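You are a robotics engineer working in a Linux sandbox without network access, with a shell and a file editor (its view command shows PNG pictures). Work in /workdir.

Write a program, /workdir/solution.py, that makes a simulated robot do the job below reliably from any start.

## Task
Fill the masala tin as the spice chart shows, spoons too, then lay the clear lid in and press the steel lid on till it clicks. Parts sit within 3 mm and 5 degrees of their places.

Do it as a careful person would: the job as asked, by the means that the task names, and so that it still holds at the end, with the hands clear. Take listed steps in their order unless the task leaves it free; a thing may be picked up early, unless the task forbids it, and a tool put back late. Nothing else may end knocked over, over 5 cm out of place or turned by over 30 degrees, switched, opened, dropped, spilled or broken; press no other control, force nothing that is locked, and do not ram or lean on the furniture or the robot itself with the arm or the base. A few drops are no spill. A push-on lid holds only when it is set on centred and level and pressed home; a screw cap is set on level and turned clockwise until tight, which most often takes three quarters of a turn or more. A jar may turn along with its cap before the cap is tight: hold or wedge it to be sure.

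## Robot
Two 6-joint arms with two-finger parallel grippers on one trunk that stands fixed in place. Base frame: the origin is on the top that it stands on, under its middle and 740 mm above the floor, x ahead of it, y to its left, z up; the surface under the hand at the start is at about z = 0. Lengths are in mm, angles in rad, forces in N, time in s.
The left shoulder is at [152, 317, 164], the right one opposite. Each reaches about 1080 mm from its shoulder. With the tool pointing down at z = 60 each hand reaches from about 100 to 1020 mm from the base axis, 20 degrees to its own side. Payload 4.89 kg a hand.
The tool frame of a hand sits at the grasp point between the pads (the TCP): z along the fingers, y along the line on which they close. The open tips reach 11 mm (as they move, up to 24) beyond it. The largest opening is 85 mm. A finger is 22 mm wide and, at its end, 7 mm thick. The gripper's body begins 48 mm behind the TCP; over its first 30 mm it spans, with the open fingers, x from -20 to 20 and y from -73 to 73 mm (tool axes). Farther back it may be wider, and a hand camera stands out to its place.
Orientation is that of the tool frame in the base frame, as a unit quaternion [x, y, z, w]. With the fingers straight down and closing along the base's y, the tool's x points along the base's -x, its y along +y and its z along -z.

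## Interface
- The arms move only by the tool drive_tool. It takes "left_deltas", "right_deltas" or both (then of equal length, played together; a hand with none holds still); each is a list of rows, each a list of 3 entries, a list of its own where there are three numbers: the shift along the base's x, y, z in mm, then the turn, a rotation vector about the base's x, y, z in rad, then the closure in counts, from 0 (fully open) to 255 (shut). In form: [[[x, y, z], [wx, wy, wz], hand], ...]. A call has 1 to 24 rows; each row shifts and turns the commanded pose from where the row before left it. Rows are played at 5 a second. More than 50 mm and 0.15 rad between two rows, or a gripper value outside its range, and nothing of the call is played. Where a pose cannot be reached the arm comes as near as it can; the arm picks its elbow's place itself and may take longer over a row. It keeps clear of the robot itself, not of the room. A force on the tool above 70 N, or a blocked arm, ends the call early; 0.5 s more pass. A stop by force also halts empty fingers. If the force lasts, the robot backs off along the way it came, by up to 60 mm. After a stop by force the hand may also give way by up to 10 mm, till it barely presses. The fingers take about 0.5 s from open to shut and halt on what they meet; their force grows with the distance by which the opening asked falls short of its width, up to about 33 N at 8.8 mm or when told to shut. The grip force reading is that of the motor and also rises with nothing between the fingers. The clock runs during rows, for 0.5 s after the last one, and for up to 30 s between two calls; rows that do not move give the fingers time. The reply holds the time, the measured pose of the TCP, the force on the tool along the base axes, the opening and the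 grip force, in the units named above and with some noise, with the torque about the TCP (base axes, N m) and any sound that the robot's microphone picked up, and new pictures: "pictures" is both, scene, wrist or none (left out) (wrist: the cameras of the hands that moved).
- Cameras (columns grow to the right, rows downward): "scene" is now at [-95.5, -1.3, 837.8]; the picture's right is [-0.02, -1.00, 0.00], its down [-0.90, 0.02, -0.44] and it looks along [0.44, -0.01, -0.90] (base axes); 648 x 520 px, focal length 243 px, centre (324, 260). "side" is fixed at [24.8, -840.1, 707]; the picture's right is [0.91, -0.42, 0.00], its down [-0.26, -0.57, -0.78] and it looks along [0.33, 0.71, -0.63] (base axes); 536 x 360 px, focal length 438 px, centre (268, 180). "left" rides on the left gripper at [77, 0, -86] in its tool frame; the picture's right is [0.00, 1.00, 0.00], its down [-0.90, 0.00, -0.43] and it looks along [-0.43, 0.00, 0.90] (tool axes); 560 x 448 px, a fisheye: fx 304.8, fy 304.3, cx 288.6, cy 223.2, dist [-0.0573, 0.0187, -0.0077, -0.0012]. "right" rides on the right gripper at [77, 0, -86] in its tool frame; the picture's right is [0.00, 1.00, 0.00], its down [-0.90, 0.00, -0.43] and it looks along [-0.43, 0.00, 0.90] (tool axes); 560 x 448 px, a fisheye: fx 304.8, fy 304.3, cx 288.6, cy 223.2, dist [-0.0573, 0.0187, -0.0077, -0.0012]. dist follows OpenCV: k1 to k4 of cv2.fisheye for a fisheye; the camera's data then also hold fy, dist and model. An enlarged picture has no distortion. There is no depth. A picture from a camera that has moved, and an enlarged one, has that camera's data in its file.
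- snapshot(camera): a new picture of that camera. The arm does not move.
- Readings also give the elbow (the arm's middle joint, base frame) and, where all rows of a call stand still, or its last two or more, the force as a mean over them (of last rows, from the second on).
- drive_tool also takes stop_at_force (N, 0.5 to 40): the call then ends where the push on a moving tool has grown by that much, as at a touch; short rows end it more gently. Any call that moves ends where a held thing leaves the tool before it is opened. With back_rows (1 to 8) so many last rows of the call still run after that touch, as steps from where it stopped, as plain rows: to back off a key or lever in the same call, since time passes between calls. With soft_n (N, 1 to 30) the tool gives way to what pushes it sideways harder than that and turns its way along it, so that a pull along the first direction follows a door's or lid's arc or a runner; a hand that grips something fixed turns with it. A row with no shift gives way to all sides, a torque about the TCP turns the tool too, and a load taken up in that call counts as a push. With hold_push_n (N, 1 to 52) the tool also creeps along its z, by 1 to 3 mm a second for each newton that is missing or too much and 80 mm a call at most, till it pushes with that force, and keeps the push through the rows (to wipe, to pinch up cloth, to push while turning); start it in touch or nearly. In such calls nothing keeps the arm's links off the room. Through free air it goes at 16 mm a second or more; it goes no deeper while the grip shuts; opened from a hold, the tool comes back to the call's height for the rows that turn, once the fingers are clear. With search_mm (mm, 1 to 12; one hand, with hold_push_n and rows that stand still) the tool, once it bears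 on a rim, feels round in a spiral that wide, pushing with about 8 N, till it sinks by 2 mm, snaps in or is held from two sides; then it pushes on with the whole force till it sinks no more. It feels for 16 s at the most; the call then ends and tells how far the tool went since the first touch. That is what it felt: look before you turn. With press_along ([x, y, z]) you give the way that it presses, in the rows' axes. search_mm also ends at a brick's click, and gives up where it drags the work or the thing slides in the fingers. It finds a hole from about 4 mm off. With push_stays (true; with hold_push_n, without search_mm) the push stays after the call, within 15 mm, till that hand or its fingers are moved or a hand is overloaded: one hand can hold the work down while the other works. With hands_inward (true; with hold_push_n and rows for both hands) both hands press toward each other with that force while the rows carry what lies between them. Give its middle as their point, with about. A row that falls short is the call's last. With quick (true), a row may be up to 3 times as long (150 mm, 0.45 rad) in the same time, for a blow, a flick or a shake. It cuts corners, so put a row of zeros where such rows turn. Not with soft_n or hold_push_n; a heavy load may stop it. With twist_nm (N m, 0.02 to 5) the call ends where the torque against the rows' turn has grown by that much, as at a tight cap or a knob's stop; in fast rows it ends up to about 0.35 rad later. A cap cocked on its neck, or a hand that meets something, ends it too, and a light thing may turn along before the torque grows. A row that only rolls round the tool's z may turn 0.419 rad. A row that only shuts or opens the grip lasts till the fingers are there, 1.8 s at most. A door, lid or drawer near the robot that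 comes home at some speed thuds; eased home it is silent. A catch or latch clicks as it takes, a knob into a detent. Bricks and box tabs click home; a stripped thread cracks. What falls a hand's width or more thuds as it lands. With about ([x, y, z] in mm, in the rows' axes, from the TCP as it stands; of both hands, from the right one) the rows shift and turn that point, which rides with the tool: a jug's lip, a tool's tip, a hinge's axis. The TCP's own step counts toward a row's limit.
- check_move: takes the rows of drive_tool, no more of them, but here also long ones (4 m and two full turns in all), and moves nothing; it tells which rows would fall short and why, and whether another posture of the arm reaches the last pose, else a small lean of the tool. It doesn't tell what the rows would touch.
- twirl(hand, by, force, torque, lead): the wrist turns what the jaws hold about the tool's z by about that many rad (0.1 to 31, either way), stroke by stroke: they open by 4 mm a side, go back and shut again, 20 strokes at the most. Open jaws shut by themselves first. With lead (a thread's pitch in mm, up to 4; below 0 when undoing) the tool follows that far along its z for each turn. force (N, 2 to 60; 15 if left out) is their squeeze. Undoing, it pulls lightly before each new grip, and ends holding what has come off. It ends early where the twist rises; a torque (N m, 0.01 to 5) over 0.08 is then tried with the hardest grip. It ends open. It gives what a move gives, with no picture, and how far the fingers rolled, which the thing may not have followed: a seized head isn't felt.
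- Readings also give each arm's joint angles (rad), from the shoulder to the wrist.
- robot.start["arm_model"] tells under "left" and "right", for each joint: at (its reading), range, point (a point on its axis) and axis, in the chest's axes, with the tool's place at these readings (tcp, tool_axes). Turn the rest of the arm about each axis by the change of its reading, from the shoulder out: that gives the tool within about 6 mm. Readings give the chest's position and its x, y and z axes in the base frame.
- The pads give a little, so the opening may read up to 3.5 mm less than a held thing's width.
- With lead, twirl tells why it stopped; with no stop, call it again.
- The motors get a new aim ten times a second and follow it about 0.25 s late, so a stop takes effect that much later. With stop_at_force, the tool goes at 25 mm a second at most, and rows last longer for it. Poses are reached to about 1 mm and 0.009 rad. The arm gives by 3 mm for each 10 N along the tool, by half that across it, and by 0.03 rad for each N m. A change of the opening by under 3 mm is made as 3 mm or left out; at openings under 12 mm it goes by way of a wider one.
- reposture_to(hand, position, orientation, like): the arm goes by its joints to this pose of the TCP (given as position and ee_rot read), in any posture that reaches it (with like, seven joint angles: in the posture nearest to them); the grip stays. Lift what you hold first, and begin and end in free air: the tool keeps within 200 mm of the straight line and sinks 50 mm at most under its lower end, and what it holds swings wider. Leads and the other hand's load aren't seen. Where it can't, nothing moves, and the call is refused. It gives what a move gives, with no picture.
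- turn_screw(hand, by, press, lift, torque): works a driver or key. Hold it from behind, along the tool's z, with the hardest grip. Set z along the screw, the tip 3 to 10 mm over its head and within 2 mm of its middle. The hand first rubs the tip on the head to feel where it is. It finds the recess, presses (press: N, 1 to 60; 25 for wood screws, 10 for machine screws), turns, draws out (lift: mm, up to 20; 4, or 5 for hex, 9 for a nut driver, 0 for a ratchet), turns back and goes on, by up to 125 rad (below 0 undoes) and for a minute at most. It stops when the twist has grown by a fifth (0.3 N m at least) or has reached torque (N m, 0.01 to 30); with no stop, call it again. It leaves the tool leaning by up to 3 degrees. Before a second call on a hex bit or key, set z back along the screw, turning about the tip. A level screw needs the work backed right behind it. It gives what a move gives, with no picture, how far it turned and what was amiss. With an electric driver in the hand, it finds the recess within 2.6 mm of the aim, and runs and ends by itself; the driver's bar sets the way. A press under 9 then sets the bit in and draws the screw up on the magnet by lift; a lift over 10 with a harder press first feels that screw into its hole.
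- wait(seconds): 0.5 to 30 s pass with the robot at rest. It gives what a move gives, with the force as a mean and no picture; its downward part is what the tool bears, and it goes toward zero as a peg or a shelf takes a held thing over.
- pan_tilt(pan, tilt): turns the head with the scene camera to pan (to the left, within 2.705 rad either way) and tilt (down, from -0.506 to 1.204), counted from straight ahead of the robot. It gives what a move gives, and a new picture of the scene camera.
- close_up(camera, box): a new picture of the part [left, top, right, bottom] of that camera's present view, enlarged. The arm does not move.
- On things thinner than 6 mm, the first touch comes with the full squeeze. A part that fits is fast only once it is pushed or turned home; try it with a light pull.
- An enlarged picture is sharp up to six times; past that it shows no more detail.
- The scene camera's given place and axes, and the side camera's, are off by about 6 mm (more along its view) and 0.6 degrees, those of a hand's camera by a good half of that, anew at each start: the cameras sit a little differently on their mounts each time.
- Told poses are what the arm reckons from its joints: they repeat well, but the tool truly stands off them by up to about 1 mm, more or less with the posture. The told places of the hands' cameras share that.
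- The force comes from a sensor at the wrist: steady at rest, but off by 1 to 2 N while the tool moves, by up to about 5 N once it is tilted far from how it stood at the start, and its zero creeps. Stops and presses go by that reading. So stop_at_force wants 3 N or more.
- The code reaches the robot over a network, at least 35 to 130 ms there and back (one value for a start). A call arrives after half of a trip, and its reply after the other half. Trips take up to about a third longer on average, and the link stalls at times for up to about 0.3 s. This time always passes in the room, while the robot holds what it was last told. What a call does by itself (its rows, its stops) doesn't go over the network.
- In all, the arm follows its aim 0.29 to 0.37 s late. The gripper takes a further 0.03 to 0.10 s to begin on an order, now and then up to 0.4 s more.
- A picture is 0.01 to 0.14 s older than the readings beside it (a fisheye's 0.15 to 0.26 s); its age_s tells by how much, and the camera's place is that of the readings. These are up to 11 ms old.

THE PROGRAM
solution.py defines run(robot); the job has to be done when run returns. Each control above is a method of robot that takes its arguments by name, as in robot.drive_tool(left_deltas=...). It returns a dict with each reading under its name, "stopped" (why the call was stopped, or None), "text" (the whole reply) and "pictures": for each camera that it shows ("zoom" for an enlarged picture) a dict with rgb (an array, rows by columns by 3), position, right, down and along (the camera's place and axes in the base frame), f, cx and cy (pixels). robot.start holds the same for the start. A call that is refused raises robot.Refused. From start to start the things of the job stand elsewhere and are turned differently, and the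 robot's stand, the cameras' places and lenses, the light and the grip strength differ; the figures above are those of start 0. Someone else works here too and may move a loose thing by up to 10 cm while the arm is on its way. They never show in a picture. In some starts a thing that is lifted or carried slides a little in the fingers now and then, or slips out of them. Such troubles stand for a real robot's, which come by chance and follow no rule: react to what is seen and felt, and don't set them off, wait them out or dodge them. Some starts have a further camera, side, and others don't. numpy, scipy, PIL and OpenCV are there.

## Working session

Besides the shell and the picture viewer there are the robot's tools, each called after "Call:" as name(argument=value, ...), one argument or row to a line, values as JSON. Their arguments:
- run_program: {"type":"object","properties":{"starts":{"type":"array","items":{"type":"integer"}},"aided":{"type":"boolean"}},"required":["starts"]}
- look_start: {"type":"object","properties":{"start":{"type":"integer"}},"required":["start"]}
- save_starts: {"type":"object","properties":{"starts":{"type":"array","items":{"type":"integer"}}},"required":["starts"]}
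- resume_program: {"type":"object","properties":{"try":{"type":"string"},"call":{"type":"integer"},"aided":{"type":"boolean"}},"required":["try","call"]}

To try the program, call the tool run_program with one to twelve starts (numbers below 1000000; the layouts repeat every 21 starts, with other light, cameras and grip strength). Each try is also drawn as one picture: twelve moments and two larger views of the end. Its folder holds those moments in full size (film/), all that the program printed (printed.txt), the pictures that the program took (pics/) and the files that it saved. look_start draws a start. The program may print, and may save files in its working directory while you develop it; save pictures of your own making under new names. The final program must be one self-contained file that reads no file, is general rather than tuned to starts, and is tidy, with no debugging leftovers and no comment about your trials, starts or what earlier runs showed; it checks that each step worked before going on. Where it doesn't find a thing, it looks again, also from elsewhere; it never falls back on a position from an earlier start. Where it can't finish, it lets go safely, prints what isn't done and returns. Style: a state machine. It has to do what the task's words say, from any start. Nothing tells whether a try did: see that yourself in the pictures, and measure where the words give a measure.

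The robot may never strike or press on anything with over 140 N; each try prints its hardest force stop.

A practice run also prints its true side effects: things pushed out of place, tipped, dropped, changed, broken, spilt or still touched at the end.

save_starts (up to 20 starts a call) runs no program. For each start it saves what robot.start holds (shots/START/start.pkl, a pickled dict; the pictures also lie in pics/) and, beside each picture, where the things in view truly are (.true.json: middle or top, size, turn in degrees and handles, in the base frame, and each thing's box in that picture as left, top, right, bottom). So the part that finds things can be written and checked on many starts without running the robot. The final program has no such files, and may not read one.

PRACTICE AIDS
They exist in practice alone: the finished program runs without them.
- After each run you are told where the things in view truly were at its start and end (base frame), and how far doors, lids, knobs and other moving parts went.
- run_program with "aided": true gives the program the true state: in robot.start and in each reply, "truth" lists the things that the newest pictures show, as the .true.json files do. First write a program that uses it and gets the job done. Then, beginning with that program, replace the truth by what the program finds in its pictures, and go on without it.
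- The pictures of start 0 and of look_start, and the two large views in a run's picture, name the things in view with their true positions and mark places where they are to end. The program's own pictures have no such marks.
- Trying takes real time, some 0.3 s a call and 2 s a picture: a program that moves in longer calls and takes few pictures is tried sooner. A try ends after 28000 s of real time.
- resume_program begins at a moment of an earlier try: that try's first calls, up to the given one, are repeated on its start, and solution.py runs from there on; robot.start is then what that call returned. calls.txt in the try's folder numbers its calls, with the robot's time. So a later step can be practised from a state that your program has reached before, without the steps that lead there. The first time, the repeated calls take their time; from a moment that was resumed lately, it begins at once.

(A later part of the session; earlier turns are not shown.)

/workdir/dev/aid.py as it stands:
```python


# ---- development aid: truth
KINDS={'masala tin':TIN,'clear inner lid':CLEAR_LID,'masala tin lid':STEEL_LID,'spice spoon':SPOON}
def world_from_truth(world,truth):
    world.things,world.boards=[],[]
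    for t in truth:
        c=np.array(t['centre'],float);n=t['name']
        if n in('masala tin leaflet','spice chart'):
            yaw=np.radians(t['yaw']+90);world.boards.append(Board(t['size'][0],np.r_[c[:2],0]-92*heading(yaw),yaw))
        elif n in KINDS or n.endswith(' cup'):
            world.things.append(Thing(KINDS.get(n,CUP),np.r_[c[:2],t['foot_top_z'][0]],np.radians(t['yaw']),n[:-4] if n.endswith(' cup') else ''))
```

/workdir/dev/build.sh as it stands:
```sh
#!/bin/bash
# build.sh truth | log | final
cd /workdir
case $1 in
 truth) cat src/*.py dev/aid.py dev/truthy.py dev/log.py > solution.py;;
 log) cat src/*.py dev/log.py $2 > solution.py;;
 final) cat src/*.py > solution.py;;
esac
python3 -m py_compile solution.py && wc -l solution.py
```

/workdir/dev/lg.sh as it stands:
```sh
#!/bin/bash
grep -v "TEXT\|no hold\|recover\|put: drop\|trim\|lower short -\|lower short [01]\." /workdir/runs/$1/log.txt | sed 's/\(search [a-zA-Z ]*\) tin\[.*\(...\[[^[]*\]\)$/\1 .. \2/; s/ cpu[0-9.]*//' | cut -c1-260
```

```bash
cd /workdir && sed -n 520,720p src/7_job.py; cat src/5_arm.py
```

```text
            arm.lift(3, 3)
            short = self.lower(pose)
        if short > {CLEAR_LID: 8.5, STEEL_LID: 4}.get(kind, 2.5):
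            arm.move(above, step=15)
            return False
        if kind not in LIDS:
            arm.trim(pose)
        self.let_go(self.hold.grip.width + RELEASE)
        arm.lift(20, 8)
        return True

    def put(self):
        """Carries the part over its place, lines it up by sight, and sets it down."""
        arm, step = self.arm, self.step
        step.tries["put"] += 1
        poses = self.check_hold(arm.look()) and self.put_poses()
        if not poses:
            return State.SET_ASIDE
        if step.kind in LIDS and not self.tin_has_stayed(over_tin(poses[0], self.target(step))):
            self.tin_seen_by = None
            return State.SET_ASIDE
        for pose in poses[:60:15]:
            if self.carry(over_tin(pose, self.target(step)), [pose]):
                break
        else:
            return State.SET_ASIDE
        for _ in range(4):
            view = arm.look()
            if step.kind not in LIDS and self.tin in self.note_tin(view):
                self.tin_seen_by = None
                return State.SET_ASIDE
            poses = self.check_hold(view) and self.put_poses(pose[3] + np.radians(np.arange(-8, 9)))
            if not poses:
                return State.SET_ASIDE
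            pose, above = poses[0], over_tin(poses[0], self.target(step))
            lined_up = apart(above, arm.pose) < 5
            arm.move(above)
            if lined_up and self.set_in(pose, above):
                return State.INSPECT
            if lined_up and step.kind in LIDS:
                break
        self.tin_seen_by = None
        return State.SET_ASIDE

    def inspect(self):
        """Measures everything in the tin from above, and from a second side before it finds fault."""
        arm = self.arm
        if arm.pose[2] < TIN.height + 50:
            arm.lift(TIN.height + 55 - arm.pose[2], 25)
        other_side, looks = np.copysign(1.2, -twist(arm.hand, arm.pose)[0]), 1
        for turn in (None, other_side, -other_side):
            view = self.look_at(self.tin.place + TIN.height * UP, 75, [arm], turn)
            unseen = self.note_tin(view, 1 / looks) if view is not None else [self.tin]
            if not unseen:
                self.tin_seen_by = arm
                if looks > 1 or all(self.is_placed(step) for step in self.steps if step.thing in self.contents()):
                    return State.CHOOSE
                looks += 1
        for thing in unseen if looks == 1 else []:
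            self.forget(thing)
        return State.CHOOSE

    def reach_over(self, start, end, opening):
        """Brings a hand over the start of a short level stroke; returns the stroke's poses for that hand."""
        for arm, turn in product(sorted(self.world.arms, key=lambda arm: arm is not self.arm), (0, np.pi)):
            first = arm.unwound(np.array([start + [0, 0, 0, turn, 0]]))[0]
            above, last = shifted(first, 45 * UP), first + end - start
            if self.world.margins(arm, np.array([above, first, last]), opening)[1].min() >= 0:
                self.use(arm)
                path = arm.route(above, then=[first, last])
                if path:
                    arm.follow(path)
                    arm.set_opening(opening)
                    return first, last
        raise Trouble(f"the {self.step} is out of reach")

    def nudge_cup(self):
        """Slides a cup in the tin to its place by spreading the fingertips inside it."""
        cup, target = self.step.thing, self.target(self.step)
        self.step.tries["nudge"] += 1
        spread = 2 * (np.sqrt(CUP.rings[0][0] ** 2 - FINGER_HALF_WIDTH ** 2) - 7) + 0.8
        height, yaw = (CUP.height - 4 + tip_reach(spread)) * UP, bearing(target.place - cup.place) + np.pi / 2
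        start, end = self.reach_over(*(np.r_[thing.place + height, yaw, 0] for thing in (cup, target)), 20)
        if measure(self.arm.look(), cup) and not self.arm.move(start, step=5, stop_at_force=5):
            self.arm.move(end, step=3)
            self.arm.trim(end)
            self.arm.set_opening(spread)
            self.arm.set_opening(24)
        return State.INSPECT

    def nudge_spoon(self):
        """Slides and turns a spoon in its cup with the shut fingertips resting on it."""
        spoon, target = self.step.thing, self.slide_target(self.step)
        self.step.tries["nudge"] += 1
        start = np.r_[spoon.place + (SPOON.height + tip_reach(0)) * UP, spoon.yaw, 0]
        stroke = np.r_[(target.place - spoon.place)[:2], 0, wrap(target.yaw - spoon.yaw), 0]
        start, _ = self.reach_over(start, start + stroke, 0)
        arm = self.arm
        touched = arm.move(shifted(start, 5 * UP), shifted(start, -4 * UP), step=3, stop_at_force=3)
        if touched and arm.pose[2] < start[2] + 3:
            arm.lift(-1.5, 2)
            arm.glide(stroke)
        return State.INSPECT

    def ease_after(self, shift):
        """How easily the step's part could be taken and placed with the tin shifted."""
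        world, thing, parts = self.world, self.step.thing, [self.tin, *self.contents()]
        track = np.linspace(0, shift, 4)[1:] + self.tin.place + 2 * UP
        if np.min([world.room(track, parts), world.table.inset(track), from_feet(track)]) < TIN.radius + 4:
            return -np.inf
        with world.changed(parts, [replace(part, place=part.place + shift) for part in parts]):
            placing = Placing(world, thing, self.target(self.step))
            picks = list(placing.picks(thing)) or shifting_picks(world, thing)
            return placing.ease + max((pick.score for pick in picks), default=-np.inf)

    def slide_tin(self):
        """Draws the tin a little way to a handier spot, with the shut fingertips hooked behind its wall."""
        ways, stroke = heading(around(12)), 35
        eases = [self.ease_after(stroke * way) for way in ways]
        if not np.isfinite(max(eases)):
            raise Trouble("there is no handier spot for the tin")
        way, height = ways[np.argmax(eases)], TIN.height - 15 + tip_reach(0)
        start = np.r_[self.tin.place + (TIN.radius - 25) * way + height * UP, bearing(way) + np.pi / 2, 0]
        start, end = self.reach_over(start, shifted(start, (stroke + 10) * way), 0)
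        if not self.arm.move(start, step=5, stop_at_force=5):
            self.arm.move(end, step=2, stop_at_force=25)
        return State.INSPECT

    def press(self):
        """Presses on the steel lid's knob with the shut fingers, a little harder each time, until it clicks home."""
        self.step = step = self.steps[-1]
        step.tries["press"] += 1
        if step.tries["press"] > 4:
            return State.FINISH
        arm = self.arm
        on_knob = step.thing.place + (STEEL_LID.height + tip_reach(0)) * UP
        knob = arm.unwound(np.array([[*on_knob, arm.pose[3], 0]]))[0]
        above = shifted(knob, 25 * UP)
        arm.set_opening(0)
        arm.travel(above)
        arm.move(shifted(knob, -8 * UP), step=3, stop_at_force=4)
        if arm.position[2] > knob[2] + 3.5:
            arm.feel_round()
        depth = 0
        while depth < 30 and arm.reading("force")[2] < (15 if self.rig.heard_click else 52):
            arm.lift(-2, 1.5)
            depth += 2
        self.closed = self.rig.heard_click
        arm.lift(depth + 25, 10)
        return State.FINISH if self.closed else State.INSPECT

    def recover(self):
        """Gets the hand into a known state after something went wrong."""
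        arm, hold = self.arm, self.hold
        if not self.steps:
            return State.SURVEY if len(self.troubles) < 3 else State.FINISH
        if hold and hold.grip.holds(arm):
            arm.lift(max(TIN.height + 15 - hold.carried(arm.pose).place[2], 0), 15)
            self.note_tin(arm.look().without([hold.carried(arm.pose)]))
            self.tin_seen_by = None
            return State.SET_ASIDE
        if hold:
            hold.thing.place = hold.carried(arm.pose).place
            self.forget(hold.thing)
            self.hold = self.tin_seen_by = None
        if arm.pose[2] < 150:
            arm.move(backed_off(arm.pose, (150 - arm.pose[2]) / np.cos(arm.pose[4])), step=15)
        thing = self.step and self.step.thing
        if not self.calibrated or self.missing():
            return State.SEARCH
        if thing and (thing.upset or thing in self.world.loose()):
            self.forget(thing)
            return State.SEARCH
        return State.INSPECT

    def finish(self):
        """Leaves the hands empty and clear, and tells what is not done."""
        try:
            if self.hold:
                self.lower(shifted(self.arm.pose, -self.hold.carried(self.arm.pose).place[2] * UP))
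                self.let_go(self.hold.grip.width + 2 * RELEASE)
                self.arm.move(backed_off(self.arm.pose, 50), step=15)
            self.arm.park()
        except Trouble as trouble:
            print(f"The hand could not be cleared: {trouble}")
        if self.closed:
            print("The tin is filled and closed.")
        elif self.steps and not self.missing():
            left = [f"place the {step}" for step in self.steps if not self.is_placed(step)]
            print("Not done:", ", ".join(left + ["press the steel lid on"]))
        else:
            print("Not done: the tin is not filled and closed.")


def run(robot):
    Job(robot).run()


# ---------------------------------------------------------------------------------- moving

POSE_WEIGHTS = np.array([1, 1, 1, 90, 200])  # mm that a rad of yaw or of pitch counts for


def effort(a, b):
    return length((a - b) * POSE_WEIGHTS)


def plan_path(free, start, goal, low, high, random):
    """A chain of poses from start to goal that passes free(): straight, over the top, or by two growing trees."""

    def clear_part(*path):
        poses = steps_along(path, 10, 0.07)
        blocked = np.flatnonzero(~free(poses))
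        return poses[:blocked[0]] if len(blocked) else poses, not len(blocked)

    def shortened(path):
        path = [path[0], *steps_along(path, 60, 0.5)]
        kept = [0]
        while kept[-1] < len(path) - 1:
            ahead = range(len(path) - 1, kept[-1] + 1, -1)
            kept.append(next((i for i in ahead if clear_part(path[kept[-1]], path[i])[1]), kept[-1] + 1))
        return [path[i] for i in kept]

    if clear_part(start, goal)[1]:
        return [start, goal]
    for height in np.linspace(min(start[2], goal[2]), high[2], 6)[1:]:
        path = [start, *(shifted(end, max(0, height - end[2]) * UP) for end in (start, goal)), goal]
        if clear_part(*path)[1]:
            return shortened(path)
    trees = [[[start]], [[goal]]]
    for attempt in range(500):
        aim, branches = random.uniform(low, high), {}
        aim[2] = random.choice([aim[2], high[2]])
        for side in (attempt % 2, 1 - attempt % 2):
            branch = min(trees[side], key=lambda branch: effort(branch[-1], aim))
            poses, arrived = clear_part(branch[-1], aim)
            if not arrived and len(poses) < 4:
                break
            aim = aim if arrived else poses[len(poses) * 2 // 3]
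            branches[side] = branch + [aim]
            trees[side].append(branches[side])
            if arrived and len(branches) == 2:
                return shortened(branches[0] + branches[1][-2::-1])
    return None


class Rig:
    """The link to the robot, with its latest readings."""

    def __init__(self, robot):
        self.robot, self.readings = robot, dict(robot.start)
        self.world = World()
        self.world.arms = [Arm(self, hand) for hand in SIDES]
        self.random = np.random.default_rng(0)
        self.heard_click = False

    def call(self, control, **arguments):
        try:
            reply = getattr(self.robot, control)(**arguments)
        except self.robot.Refused as refusal:
            raise Trouble(f"{control} was refused: {refusal}") from refusal
        if isinstance(reply, dict):
            self.readings.update(reply)
            self.heard_click |= bool(re.search(r"heard:.*(click|snap)", reply["text"]))
        return reply

    def view(self, picture, arm=None):
        """A View of a picture taken just now; arm is the one that the camera rides on."""
        capsules = MAST + [capsule for each in self.world.arms for capsule in each.capsules()]
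        view = View(picture, capsules, slack=12 if arm else 0)
        return view if arm is None or arm.camera_error is None else view.corrected(arm.axes, arm.camera_error)


class Arm:
    """One arm with its gripper and camera."""

    def __init__(self, rig, hand):
        self.rig, self.hand = rig, hand
        self.closure = 0
        self.camera_error = None
        self.rest, self.at_rest = self.pose, self.capsules()
        self.take_aim(self.pose)

    def reading(self, name):
        return np.array(self.rig.readings[f"{self.hand}_{name}"], float)

    @property
    def position(self):
        return self.reading("position")

    @property
    def axes(self):
        return Rotation.from_quat(self.reading("ee_rot")).as_matrix()

    @property
    def opening(self):
        return float(self.reading("grip_width"))

    @property
    def pose(self):
        axes = self.axes
        angles = np.arctan2(-axes[0, 1], axes[1, 1]), np.arctan2(axes[2, 0], -axes[2, 2])
        return self.unwound(np.r_[self.position, angles][None])[0]

    def unwound(self, poses):
        """The same poses with their yaw on the turn that the wrist has to take."""
        poses, pan = poses.copy(), Skeleton(self.hand, poses).pan
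        poses[:, 3] = pan + wrap(poses[:, 3] - pan)
        return poses

    def capsules(self):
        return Skeleton(self.hand, self.pose).capsules(self.opening)

    def look(self):
        return self.rig.view(self.rig.call("snapshot", camera=self.hand)["pictures"][self.hand], self)

    def rows(self, poses):
        shifts = np.diff(np.vstack([self.aim, poses[:, :3]]), axis=0)
        turns = Rotation.from_matrix(np.concatenate([self.aim_axes[None], tool_axes(poses)]))
        turns = (turns[1:] * turns[:-1].inv()).as_rotvec()
        return [[shift.tolist(), turn.tolist(), self.closure] for shift, turn in zip(shifts, turns)]

    def still(self, count):
        return [[[0, 0, 0], [0, 0, 0], self.closure]] * count

    def drive(self, rows, **options):
        return self.rig.call("drive_tool", **{f"{self.hand}_deltas": rows}, **options)

    def take_aim(self, pose):
        """Notes the pose that the arm is told to hold, which the next rows start from.

        The arm stands up to half of its finest step off that pose; what is beyond that is drift.
        """
        miss, slip = self.position - pose[:3], Rotation.from_matrix(self.axes @ tool_axes(pose).T).as_rotvec()
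        self.aim = self.position - 0.75 * np.clip(miss, -0.55, 0.55)
        self.aim_axes = Rotation.from_rotvec(-0.75 * np.clip(slip, -0.005, 0.005)).as_matrix() @ self.axes

    def play(self, rows, **options):
        """Plays rows and comes to rest; tells whether a touch ended them."""
        rows = rows + self.still(1)
        for first in range(0, len(rows), 24):
            stop = self.drive(rows[first:first + 24], **options)["stopped"]
            if stop:
                self.take_aim(self.pose)
                if "as much as was asked" in stop:
                    return True
                raise Trouble(stop)
        return False

    def move(self, *poses, step=40, **options):
        """Goes straight from pose to pose; tells whether a touch ended the move."""
        touched = self.play(self.rows(steps_along([self.pose, *poses], step, 0.125)), **options)
        self.take_aim(self.pose if touched else poses[-1])
        return touched

    def trim(self, pose):
        """Comes as near to a pose, on the level, as the arm's finest step allows."""
        for _ in range(2):
            miss = pose[:2] - self.position[:2]
            if np.abs(miss).max() > 0.65:
                self.play([[[*miss, 0], [0, 0, 0], self.closure]])
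                self.take_aim(self.pose)

    def lift(self, height, step, **options):
        """Goes straight up, or down, and leaves the rest of the pose just as it is; tells of a touch."""
        count = int(abs(height) / step) + 1
        touched = self.play([[[0, 0, height / count], [0, 0, 0], self.closure]] * count, **options)
        self.take_aim(self.pose)
        return touched

    def glide(self, stroke):
        """Shifts and turns slowly on the level, and keeps whatever pressure it has."""
        count = int(effort(stroke, 0) / 4) + 1
        self.play([[[*stroke[:2] / count, 0], [0, 0, stroke[3] / count], self.closure]] * count)
        self.take_aim(self.pose)

    def feel_round(self):
        """Circles under a light push, so that a lid that has caught on a rim sinks level."""
        self.drive(self.still(20), hold_push_n=8, search_mm=4)
        self.take_aim(self.pose)

    def set_opening(self, opening):
        self.closure = int(np.clip(round(255 * (1 - opening / WIDE_OPEN)), 0, 255))
        self.drive(self.still(1))

    def allows(self, path):
        """Whether the robot itself finds a chain of poses in reach."""
        step = max(25, sum(effort(a, b) for a, b in zip(path, path[1:])) / max(1, 23 - len(path)))
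        rows = self.rows(steps_along(path, step, step / POSE_WEIGHTS[3]))
        return "every row is in reach" in self.rig.call("check_move", **{f"{self.hand}_deltas": rows[:24]})["text"]

    def route(self, goal, load=None, skip=(), then=(), also=None, opening=None):
        """A path to the goal that keeps clear of everything, from whose end the poses in then can be reached.

        also may give a further margin that the poses have to keep.
        """
        ends, carrying = np.array([self.pose, goal]), load is not None

        def margins(poses):
            room, own = self.rig.world.margins(self, poses, opening or self.opening, load, skip)
            return np.column_stack([room, own, also(poses) if also else np.zeros(len(poses))])

        at_ends = margins(ends) - 1.5
        low = np.r_[ends[:, :2].min(0) - 220, ends[:, 2].min(), ends[:, 3].min() - 1, ends[:, 4].min()]
        ceiling = max(*ends[:, 2], TIN.height + 20 + load[:, 2].max()) if carrying else ends[:, 2].max() + 220
        high = np.r_[ends[:, :2].max(0) + 220, ceiling, ends[:, 3].max() + 1, ends[:, 4].max()]
        for wanted_own in (0, 12, 25):
            def free(poses):
                """The margins may start out as small as they are at the ends, but have to grow."""
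                away = effort(poses[:, None], ends)[..., None]
                least = np.minimum((at_ends + away * [0.15, 0.05, 0.5]).min(1), [14 if carrying else 25, wanted_own, 0])
                return (margins(poses) >= least).all(1)

            path = plan_path(free, *ends, low, high, self.rig.random)
            if path is None:
                break
            if self.allows([*path, *then]):
                return path
        return None

    def follow(self, path, step=40):
        """Goes along a path; slowly if that ends in a tight spot, as the arm cuts corners at speed."""
        room, _ = self.rig.world.margins(self, path[-1], self.opening)
        self.move(*path[1:], step=step if room.min() > 9 else 10)
        if effort(self.pose, path[-1]) > 12:
            raise Trouble(f"the {self.hand} arm fell short of its aim")

    def travel(self, goal, **options):
        path = self.route(goal, **options)
        if path is None:
            raise Trouble(f"the {self.hand} arm has no clear way")
        self.follow(path)

    def choose_rest(self):
        """Moves high up and off to its own side, where it waits while the other arm works."""
        angles = SIDES[self.hand] * np.arange(-0.5, 1.0, 0.1)
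        places = SHOULDERS[self.hand] + 320 * heading(angles) + 240 * UP
        poses = np.column_stack([places, angles, np.zeros_like(angles)])
        room, own = self.rig.world.margins(self, poses, WIDE_OPEN)
        self.rest = poses[np.argmax(np.minimum(room, 50) + np.minimum(own, 10) - 40 * np.abs(angles - angles[6]))]
        self.move(shifted(self.pose, (self.rest[2] - self.pose[2]) * UP))
        self.park()
        self.at_rest = self.capsules()

    def park(self):
        if effort(self.pose, self.rest) > 15:
            self.travel(self.rest)
```

```bash
cd /workdir && cat dev/log.py; cat dev/l2.sh dev/l3.sh; ls runs | tail -20
```

```text
# ---- development logging
import pickle,time
np.set_printoptions(suppress=True,precision=1,linewidth=200)
_logfile=open('log.txt','w');_print=print
def print(*a):_print(*a,file=_logfile,flush=True)
LOG=dict(views=[],dumps=[],job=None,state='',n=0,truth={})
_call=Rig.call
def _logged_call(self,control,**a):
    r=_call(self,control,**a);LOG['n']+=1
    if isinstance(r,dict):
        F=max(length(np.array(r.get(h+'_force',[0,0,0]),float)) for h in SIDES)
        if F>25 or r.get('stopped') and 'as much as was asked' not in r['stopped']:print('   STOP call',LOG['n'],LOG['state'],'F %.0f'%F,r.get('stopped'),{k:x for k,x in a.items() if 'deltas' not in k})
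        if r.get('truth') and r.get('pictures'):LOG['now']=r['truth']
        if control=='drive_tool' and ('hold_push_n' in a or any(w in r['text'] for w in('click','thud','sound','heard'))):print('   TEXT',[l for l in r['text'].split('\n') if not l.startswith(('left_','right_','chest','head','time'))][:6])
    return r
Rig.call=_logged_call
_view=Rig.view
def _logged_view(self,picture,arm=None):
    v=_view(self,picture,arm);v.truth=LOG.get('now',[]);j=LOG['job']
    v.index=len(LOG['views'])
    LOG['views'].append(dict(pic={k:(cv2.imencode('.png',x)[1] if k=='rgb' else x) for k,x in picture.items()},truth=v.truth,hand=arm and arm.hand,state=LOG['state'],call=LOG['n'],
        readings={k:x for k,x in self.readings.items() if k.endswith(('position','ee_rot','grip_width'))},err=arm and arm.camera_error,
        step=str(j.step),held=j.hold and (str(j.hold.thing),j.hold.carried(j.arm.pose).place,j.hold.carried(j.arm.pose).yaw),
        things=[(t.kind.name,t.spice,t.place.copy(),t.yaw) for t in self.world.things],table=self.world.table and (self.world.table.yaw,self.world.table.low,self.world.table.high)))
    return v
Rig.view=_logged_view
def _dump(j):
    w=j.world
    return pickle.dumps(dict(call=LOG['n'],step=str(j.step),table=(w.table.yaw,w.table.low,w.table.high),boards=[(b.width,b.foot,b.yaw) for b in w.boards],things=[(t.kind.name,t.place,t.yaw,t.spice,t.colours,t.misses,t.fallen,t.flipped,t.tilt) for t in w.things],
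      steps=[(s.kind.name,s.spice,s.slot,w.things.index(s.thing) if s.thing else None,dict(s.tries)) for s in j.steps],pattern=j.pattern_yaw,arm=j.arm.hand,arms=[(a.closure,a.camera_error,a.rest,a.at_rest) for a in w.arms]))
def _restore(j,d):
    K={k.name:k for k in COUNTS};w=j.world;w.table=Table(*d['table']);w.boards=[Board(*b) for b in d['boards']];w.things=[Thing(K[t[0]],*t[1:]) for t in d['things']]
    j.steps=[Step(K[k],s,n,None if i is None else w.things[i],Counter(t)) for k,s,n,i,t in d['steps']];j.pattern_yaw=d['pattern']
    for a,x in zip(w.arms,d['arms']):
        a.closure,a.camera_error,a.rest,a.at_rest=x
        if a.hand==d['arm']:j.arm=a
    j.strayed=set(j.missing());j.last_seen=j.arm.position*[1,1,0] if d["step"]!="None" else None
    if d["step"]=="None":j.strayed=set()
    Job.survey=lambda self:State.CHOOSE;LOG['n']=d['call']
def _wrap_state(name):
    f=getattr(Job,name)
    def g(self):
        if name=='choose':LOG['dumps'].append(_dump(self))
        LOG['state']=name;t0=time.process_time();n0=LOG['n']
        try:return f(self)
        finally:
            if name!='choose':
                x=''
                if name=='approach' and self.pick:x=f'{self.pick.arm.hand} {self.pick.pose*[1,1,1,57.3,57.3]} w{self.pick.grip.width} a{self.pick.grip.along:.0f} o{self.pick.opening} direct {self.pick.direct} s{self.pick.score:.0f}'
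                if name=='inspect' and self.world.all(TIN):x=' '.join(f'{s.spice[:4]}{s.kind.name[:2]}:{apart(s.thing.place,self.target(s).place):.1f}'+('/%.1fdeg'%np.degrees(wrap(s.thing.yaw-self.target(s).yaw)) if s.kind is SPOON else '') for s in self.steps if s.thing and s.thing.place[2]>0)
                if name in('search','calibrate'):x=' '.join(f'{t.kind.name[:3]}{t.place[:2].round()}' for t in self.world.things)
                if name=='inspect' and str(self.step)=='clear lid' and 'now' in LOG:x+=' TRUE '+_judge(LOG['now'])
                if name=='examine':t=self.world.things[-1];x=f'{t} {t.place} yaw {np.degrees(t.yaw):.0f} tilt {np.degrees(t.tilt):.0f} {t.flipped}  mir {len(self.world.mirages)} true '+str([(o['centre'],o['tilt']) for o in LOG.get('now',[]) if apart(np.array(o['centre']),t.place)<25])
                if name=='grasp':x='w %.1f'%self.arm.opening
                print(f"[{n0}] t{self.rig.readings['time_s']:.0f} cpu{time.process_time()-t0:.1f} {name} {self.step} {x}")
    setattr(Job,name,g)
for _s in State:_wrap_state(_s.name.lower())
_lower=Job.lower
def _l(self,pose,**k):
    e=self.arm.position[:2]-pose[:2];r=_lower(self,pose,**k);print('   lower short %.1f'%r,'above',e,'xy err',self.arm.position[:2]-pose[:2],'F',self.arm.reading('force'));return r
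Job.lower=_l
_ch=Job.check_hold
def _c(self,view):
    o=self.hold.offset;r=_ch(self,view)
    if not r or length(self.hold.offset-o)>1.5:print('   hold',r,self.hold.offset-o,'w',self.arm.opening)
    return r
Job.check_hold=_c
_holds=Grip.holds
def _h(self,arm):
    r=_holds(self,arm)
    if not r:print('   no hold',arm.opening,arm.reading('gripper_force'))
    return r
Grip.holds=_h
_fc=fit_camera
def fit_camera(s):
    r=_fc(s);print('   camera',len(s),r[0]*[1,1,1,1e3,1e3,1e3],'spread %.2f'%r[1]);return r
_bl=best_lie
def best_lie(views,world,kind,centre,random):
    r=_bl(views,world,kind,centre,random);print('   askew',kind.name,centre,'views',[v.index for v in views],'score %.2f'%r[1],r[0] and r[0].middles);return r
_fg=Job.forget
def _f(self,t):print('   forget',t,t.place);_fg(self,t)
Job.forget=_f
_lc=locate
def locate(view,world,thing,carried=()):
    r=_lc(view,world,thing,carried)
    if r is None or apart(r.place,thing.place)>3:print('   locate',thing,thing.place,'->',r and r.place,'view',getattr(view,'index',None))
    return r
_mh=measure_held
def measure_held(view,thing):
    r=_mh(view,thing)
    if r is None:print('   held unseen, view',view.index)
    return r
_tr=Arm.trim
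def _t(self,pose):
    a=self.position[:2]-pose[:2];_tr(self,pose)
    if np.abs(a).max()>.65:print('   trim',a,'->',self.position[:2]-pose[:2])
Arm.trim=_t
def _judge(T):
    g=lambda n:[t for t in T if t['name']==n];z=lambda t:complex(*t['centre'][:2])
    try:
        c=z(g('masala tin')[0]);names='chilli coriander mustard turmeric cumin cardamom'.split()
        P=np.array([z(g(n+' cup')[0])-c for n in names]);Q=60.5*np.exp(-1j*around(6));a=np.angle((P*Q.conj()).sum());Q=Q*np.exp(1j*a)
        sp=[(round(float(np.abs(z(t)-c-Q[[0,3]]).min()),1),round(float(np.degrees(wrap(np.radians(t['yaw']+90)-a)))),t['centre'][2]) for t in g('spice spoon')]
        return 'salt %.1f ring %s yaw %.1f spoons %s lids %s tilts %s'%(abs(z(g('salt cup')[0])-c),np.abs(P-Q),np.degrees(a),sp,[(round(abs(z(t)-c),1),t['centre'][2]) for t in g('clear inner lid')+g('masala tin lid')],[(t['name'],t['tilt']) for t in T if t['tilt']>1])
    except IndexError:return 'incomplete truth'
def run(robot):
    job=LOG['job']=Job(robot)
    if 'RESUME' in globals():_restore(job,pickle.loads(RESUME))
    try:
        job.run()
        if robot.start.get('truth'):_print('JUDGE',_judge(robot.pan_tilt(pan=0,tilt=1.15)['truth']))
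    finally:
        pickle.dump(LOG['dumps'],open('dumps.pkl','wb'));[pickle.dump(LOG['views'][k:k+70],open('views%s.pkl'%('_%02d'%(k//70) if k else ''),'wb')) for k in range(0,len(LOG['views']),70)];_print('closed',job.closed,'troubles',[str(t)[:70] for t in job.troubles][:5],'tries',' '.join(f"{s}:{''.join(k[:2]+str(n) for k,n in s.tries.items())}" for s in job.steps if sum(s.tries.values())>3+2*(s.kind in LIDS) or s.tries['nudge']))
#!/bin/bash
r=${1:-$(ls /workdir/runs | tail -1)}
/workdir/dev/lg.sh $r | sed 's/saltcu.*cardcu:[0-9.]*//; s/chilsp.*turmsp:[^ ]*//; s/  */ /g' | grep -v "^ forget\|grasp [a-z]* [a-z]* w\|\] t[0-9]* put" | cut -c1-165
#!/bin/bash
/workdir/dev/l2.sh $1 | grep -v "search\|^ side" | sed 's/views \[\([0-9]*\)[^]]*\]/v\1/; s/chilli spoon//; s/turmeric spoon//; s/(\[[0-9., -]* 24.0\], 0),* *//g; s/\] t[0-9]*/]/' | cut -c1-125
063_start100
063_start101
063_start90
063_start91
063_start92
063_start93
063_start94
063_start95
063_start96
063_start97
063_start98
063_start99
064_start94
064_start95
064_start96
065_start95
066_start95
067_start95
068_start94
069_start94
```

```bash
cd /workdir && cp -r src src_070 && dev/build.sh log && df -h /workdir | tail -1
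```

```text
2413 solution.py
/dev/vda        252G   14G   68G  17% /
```

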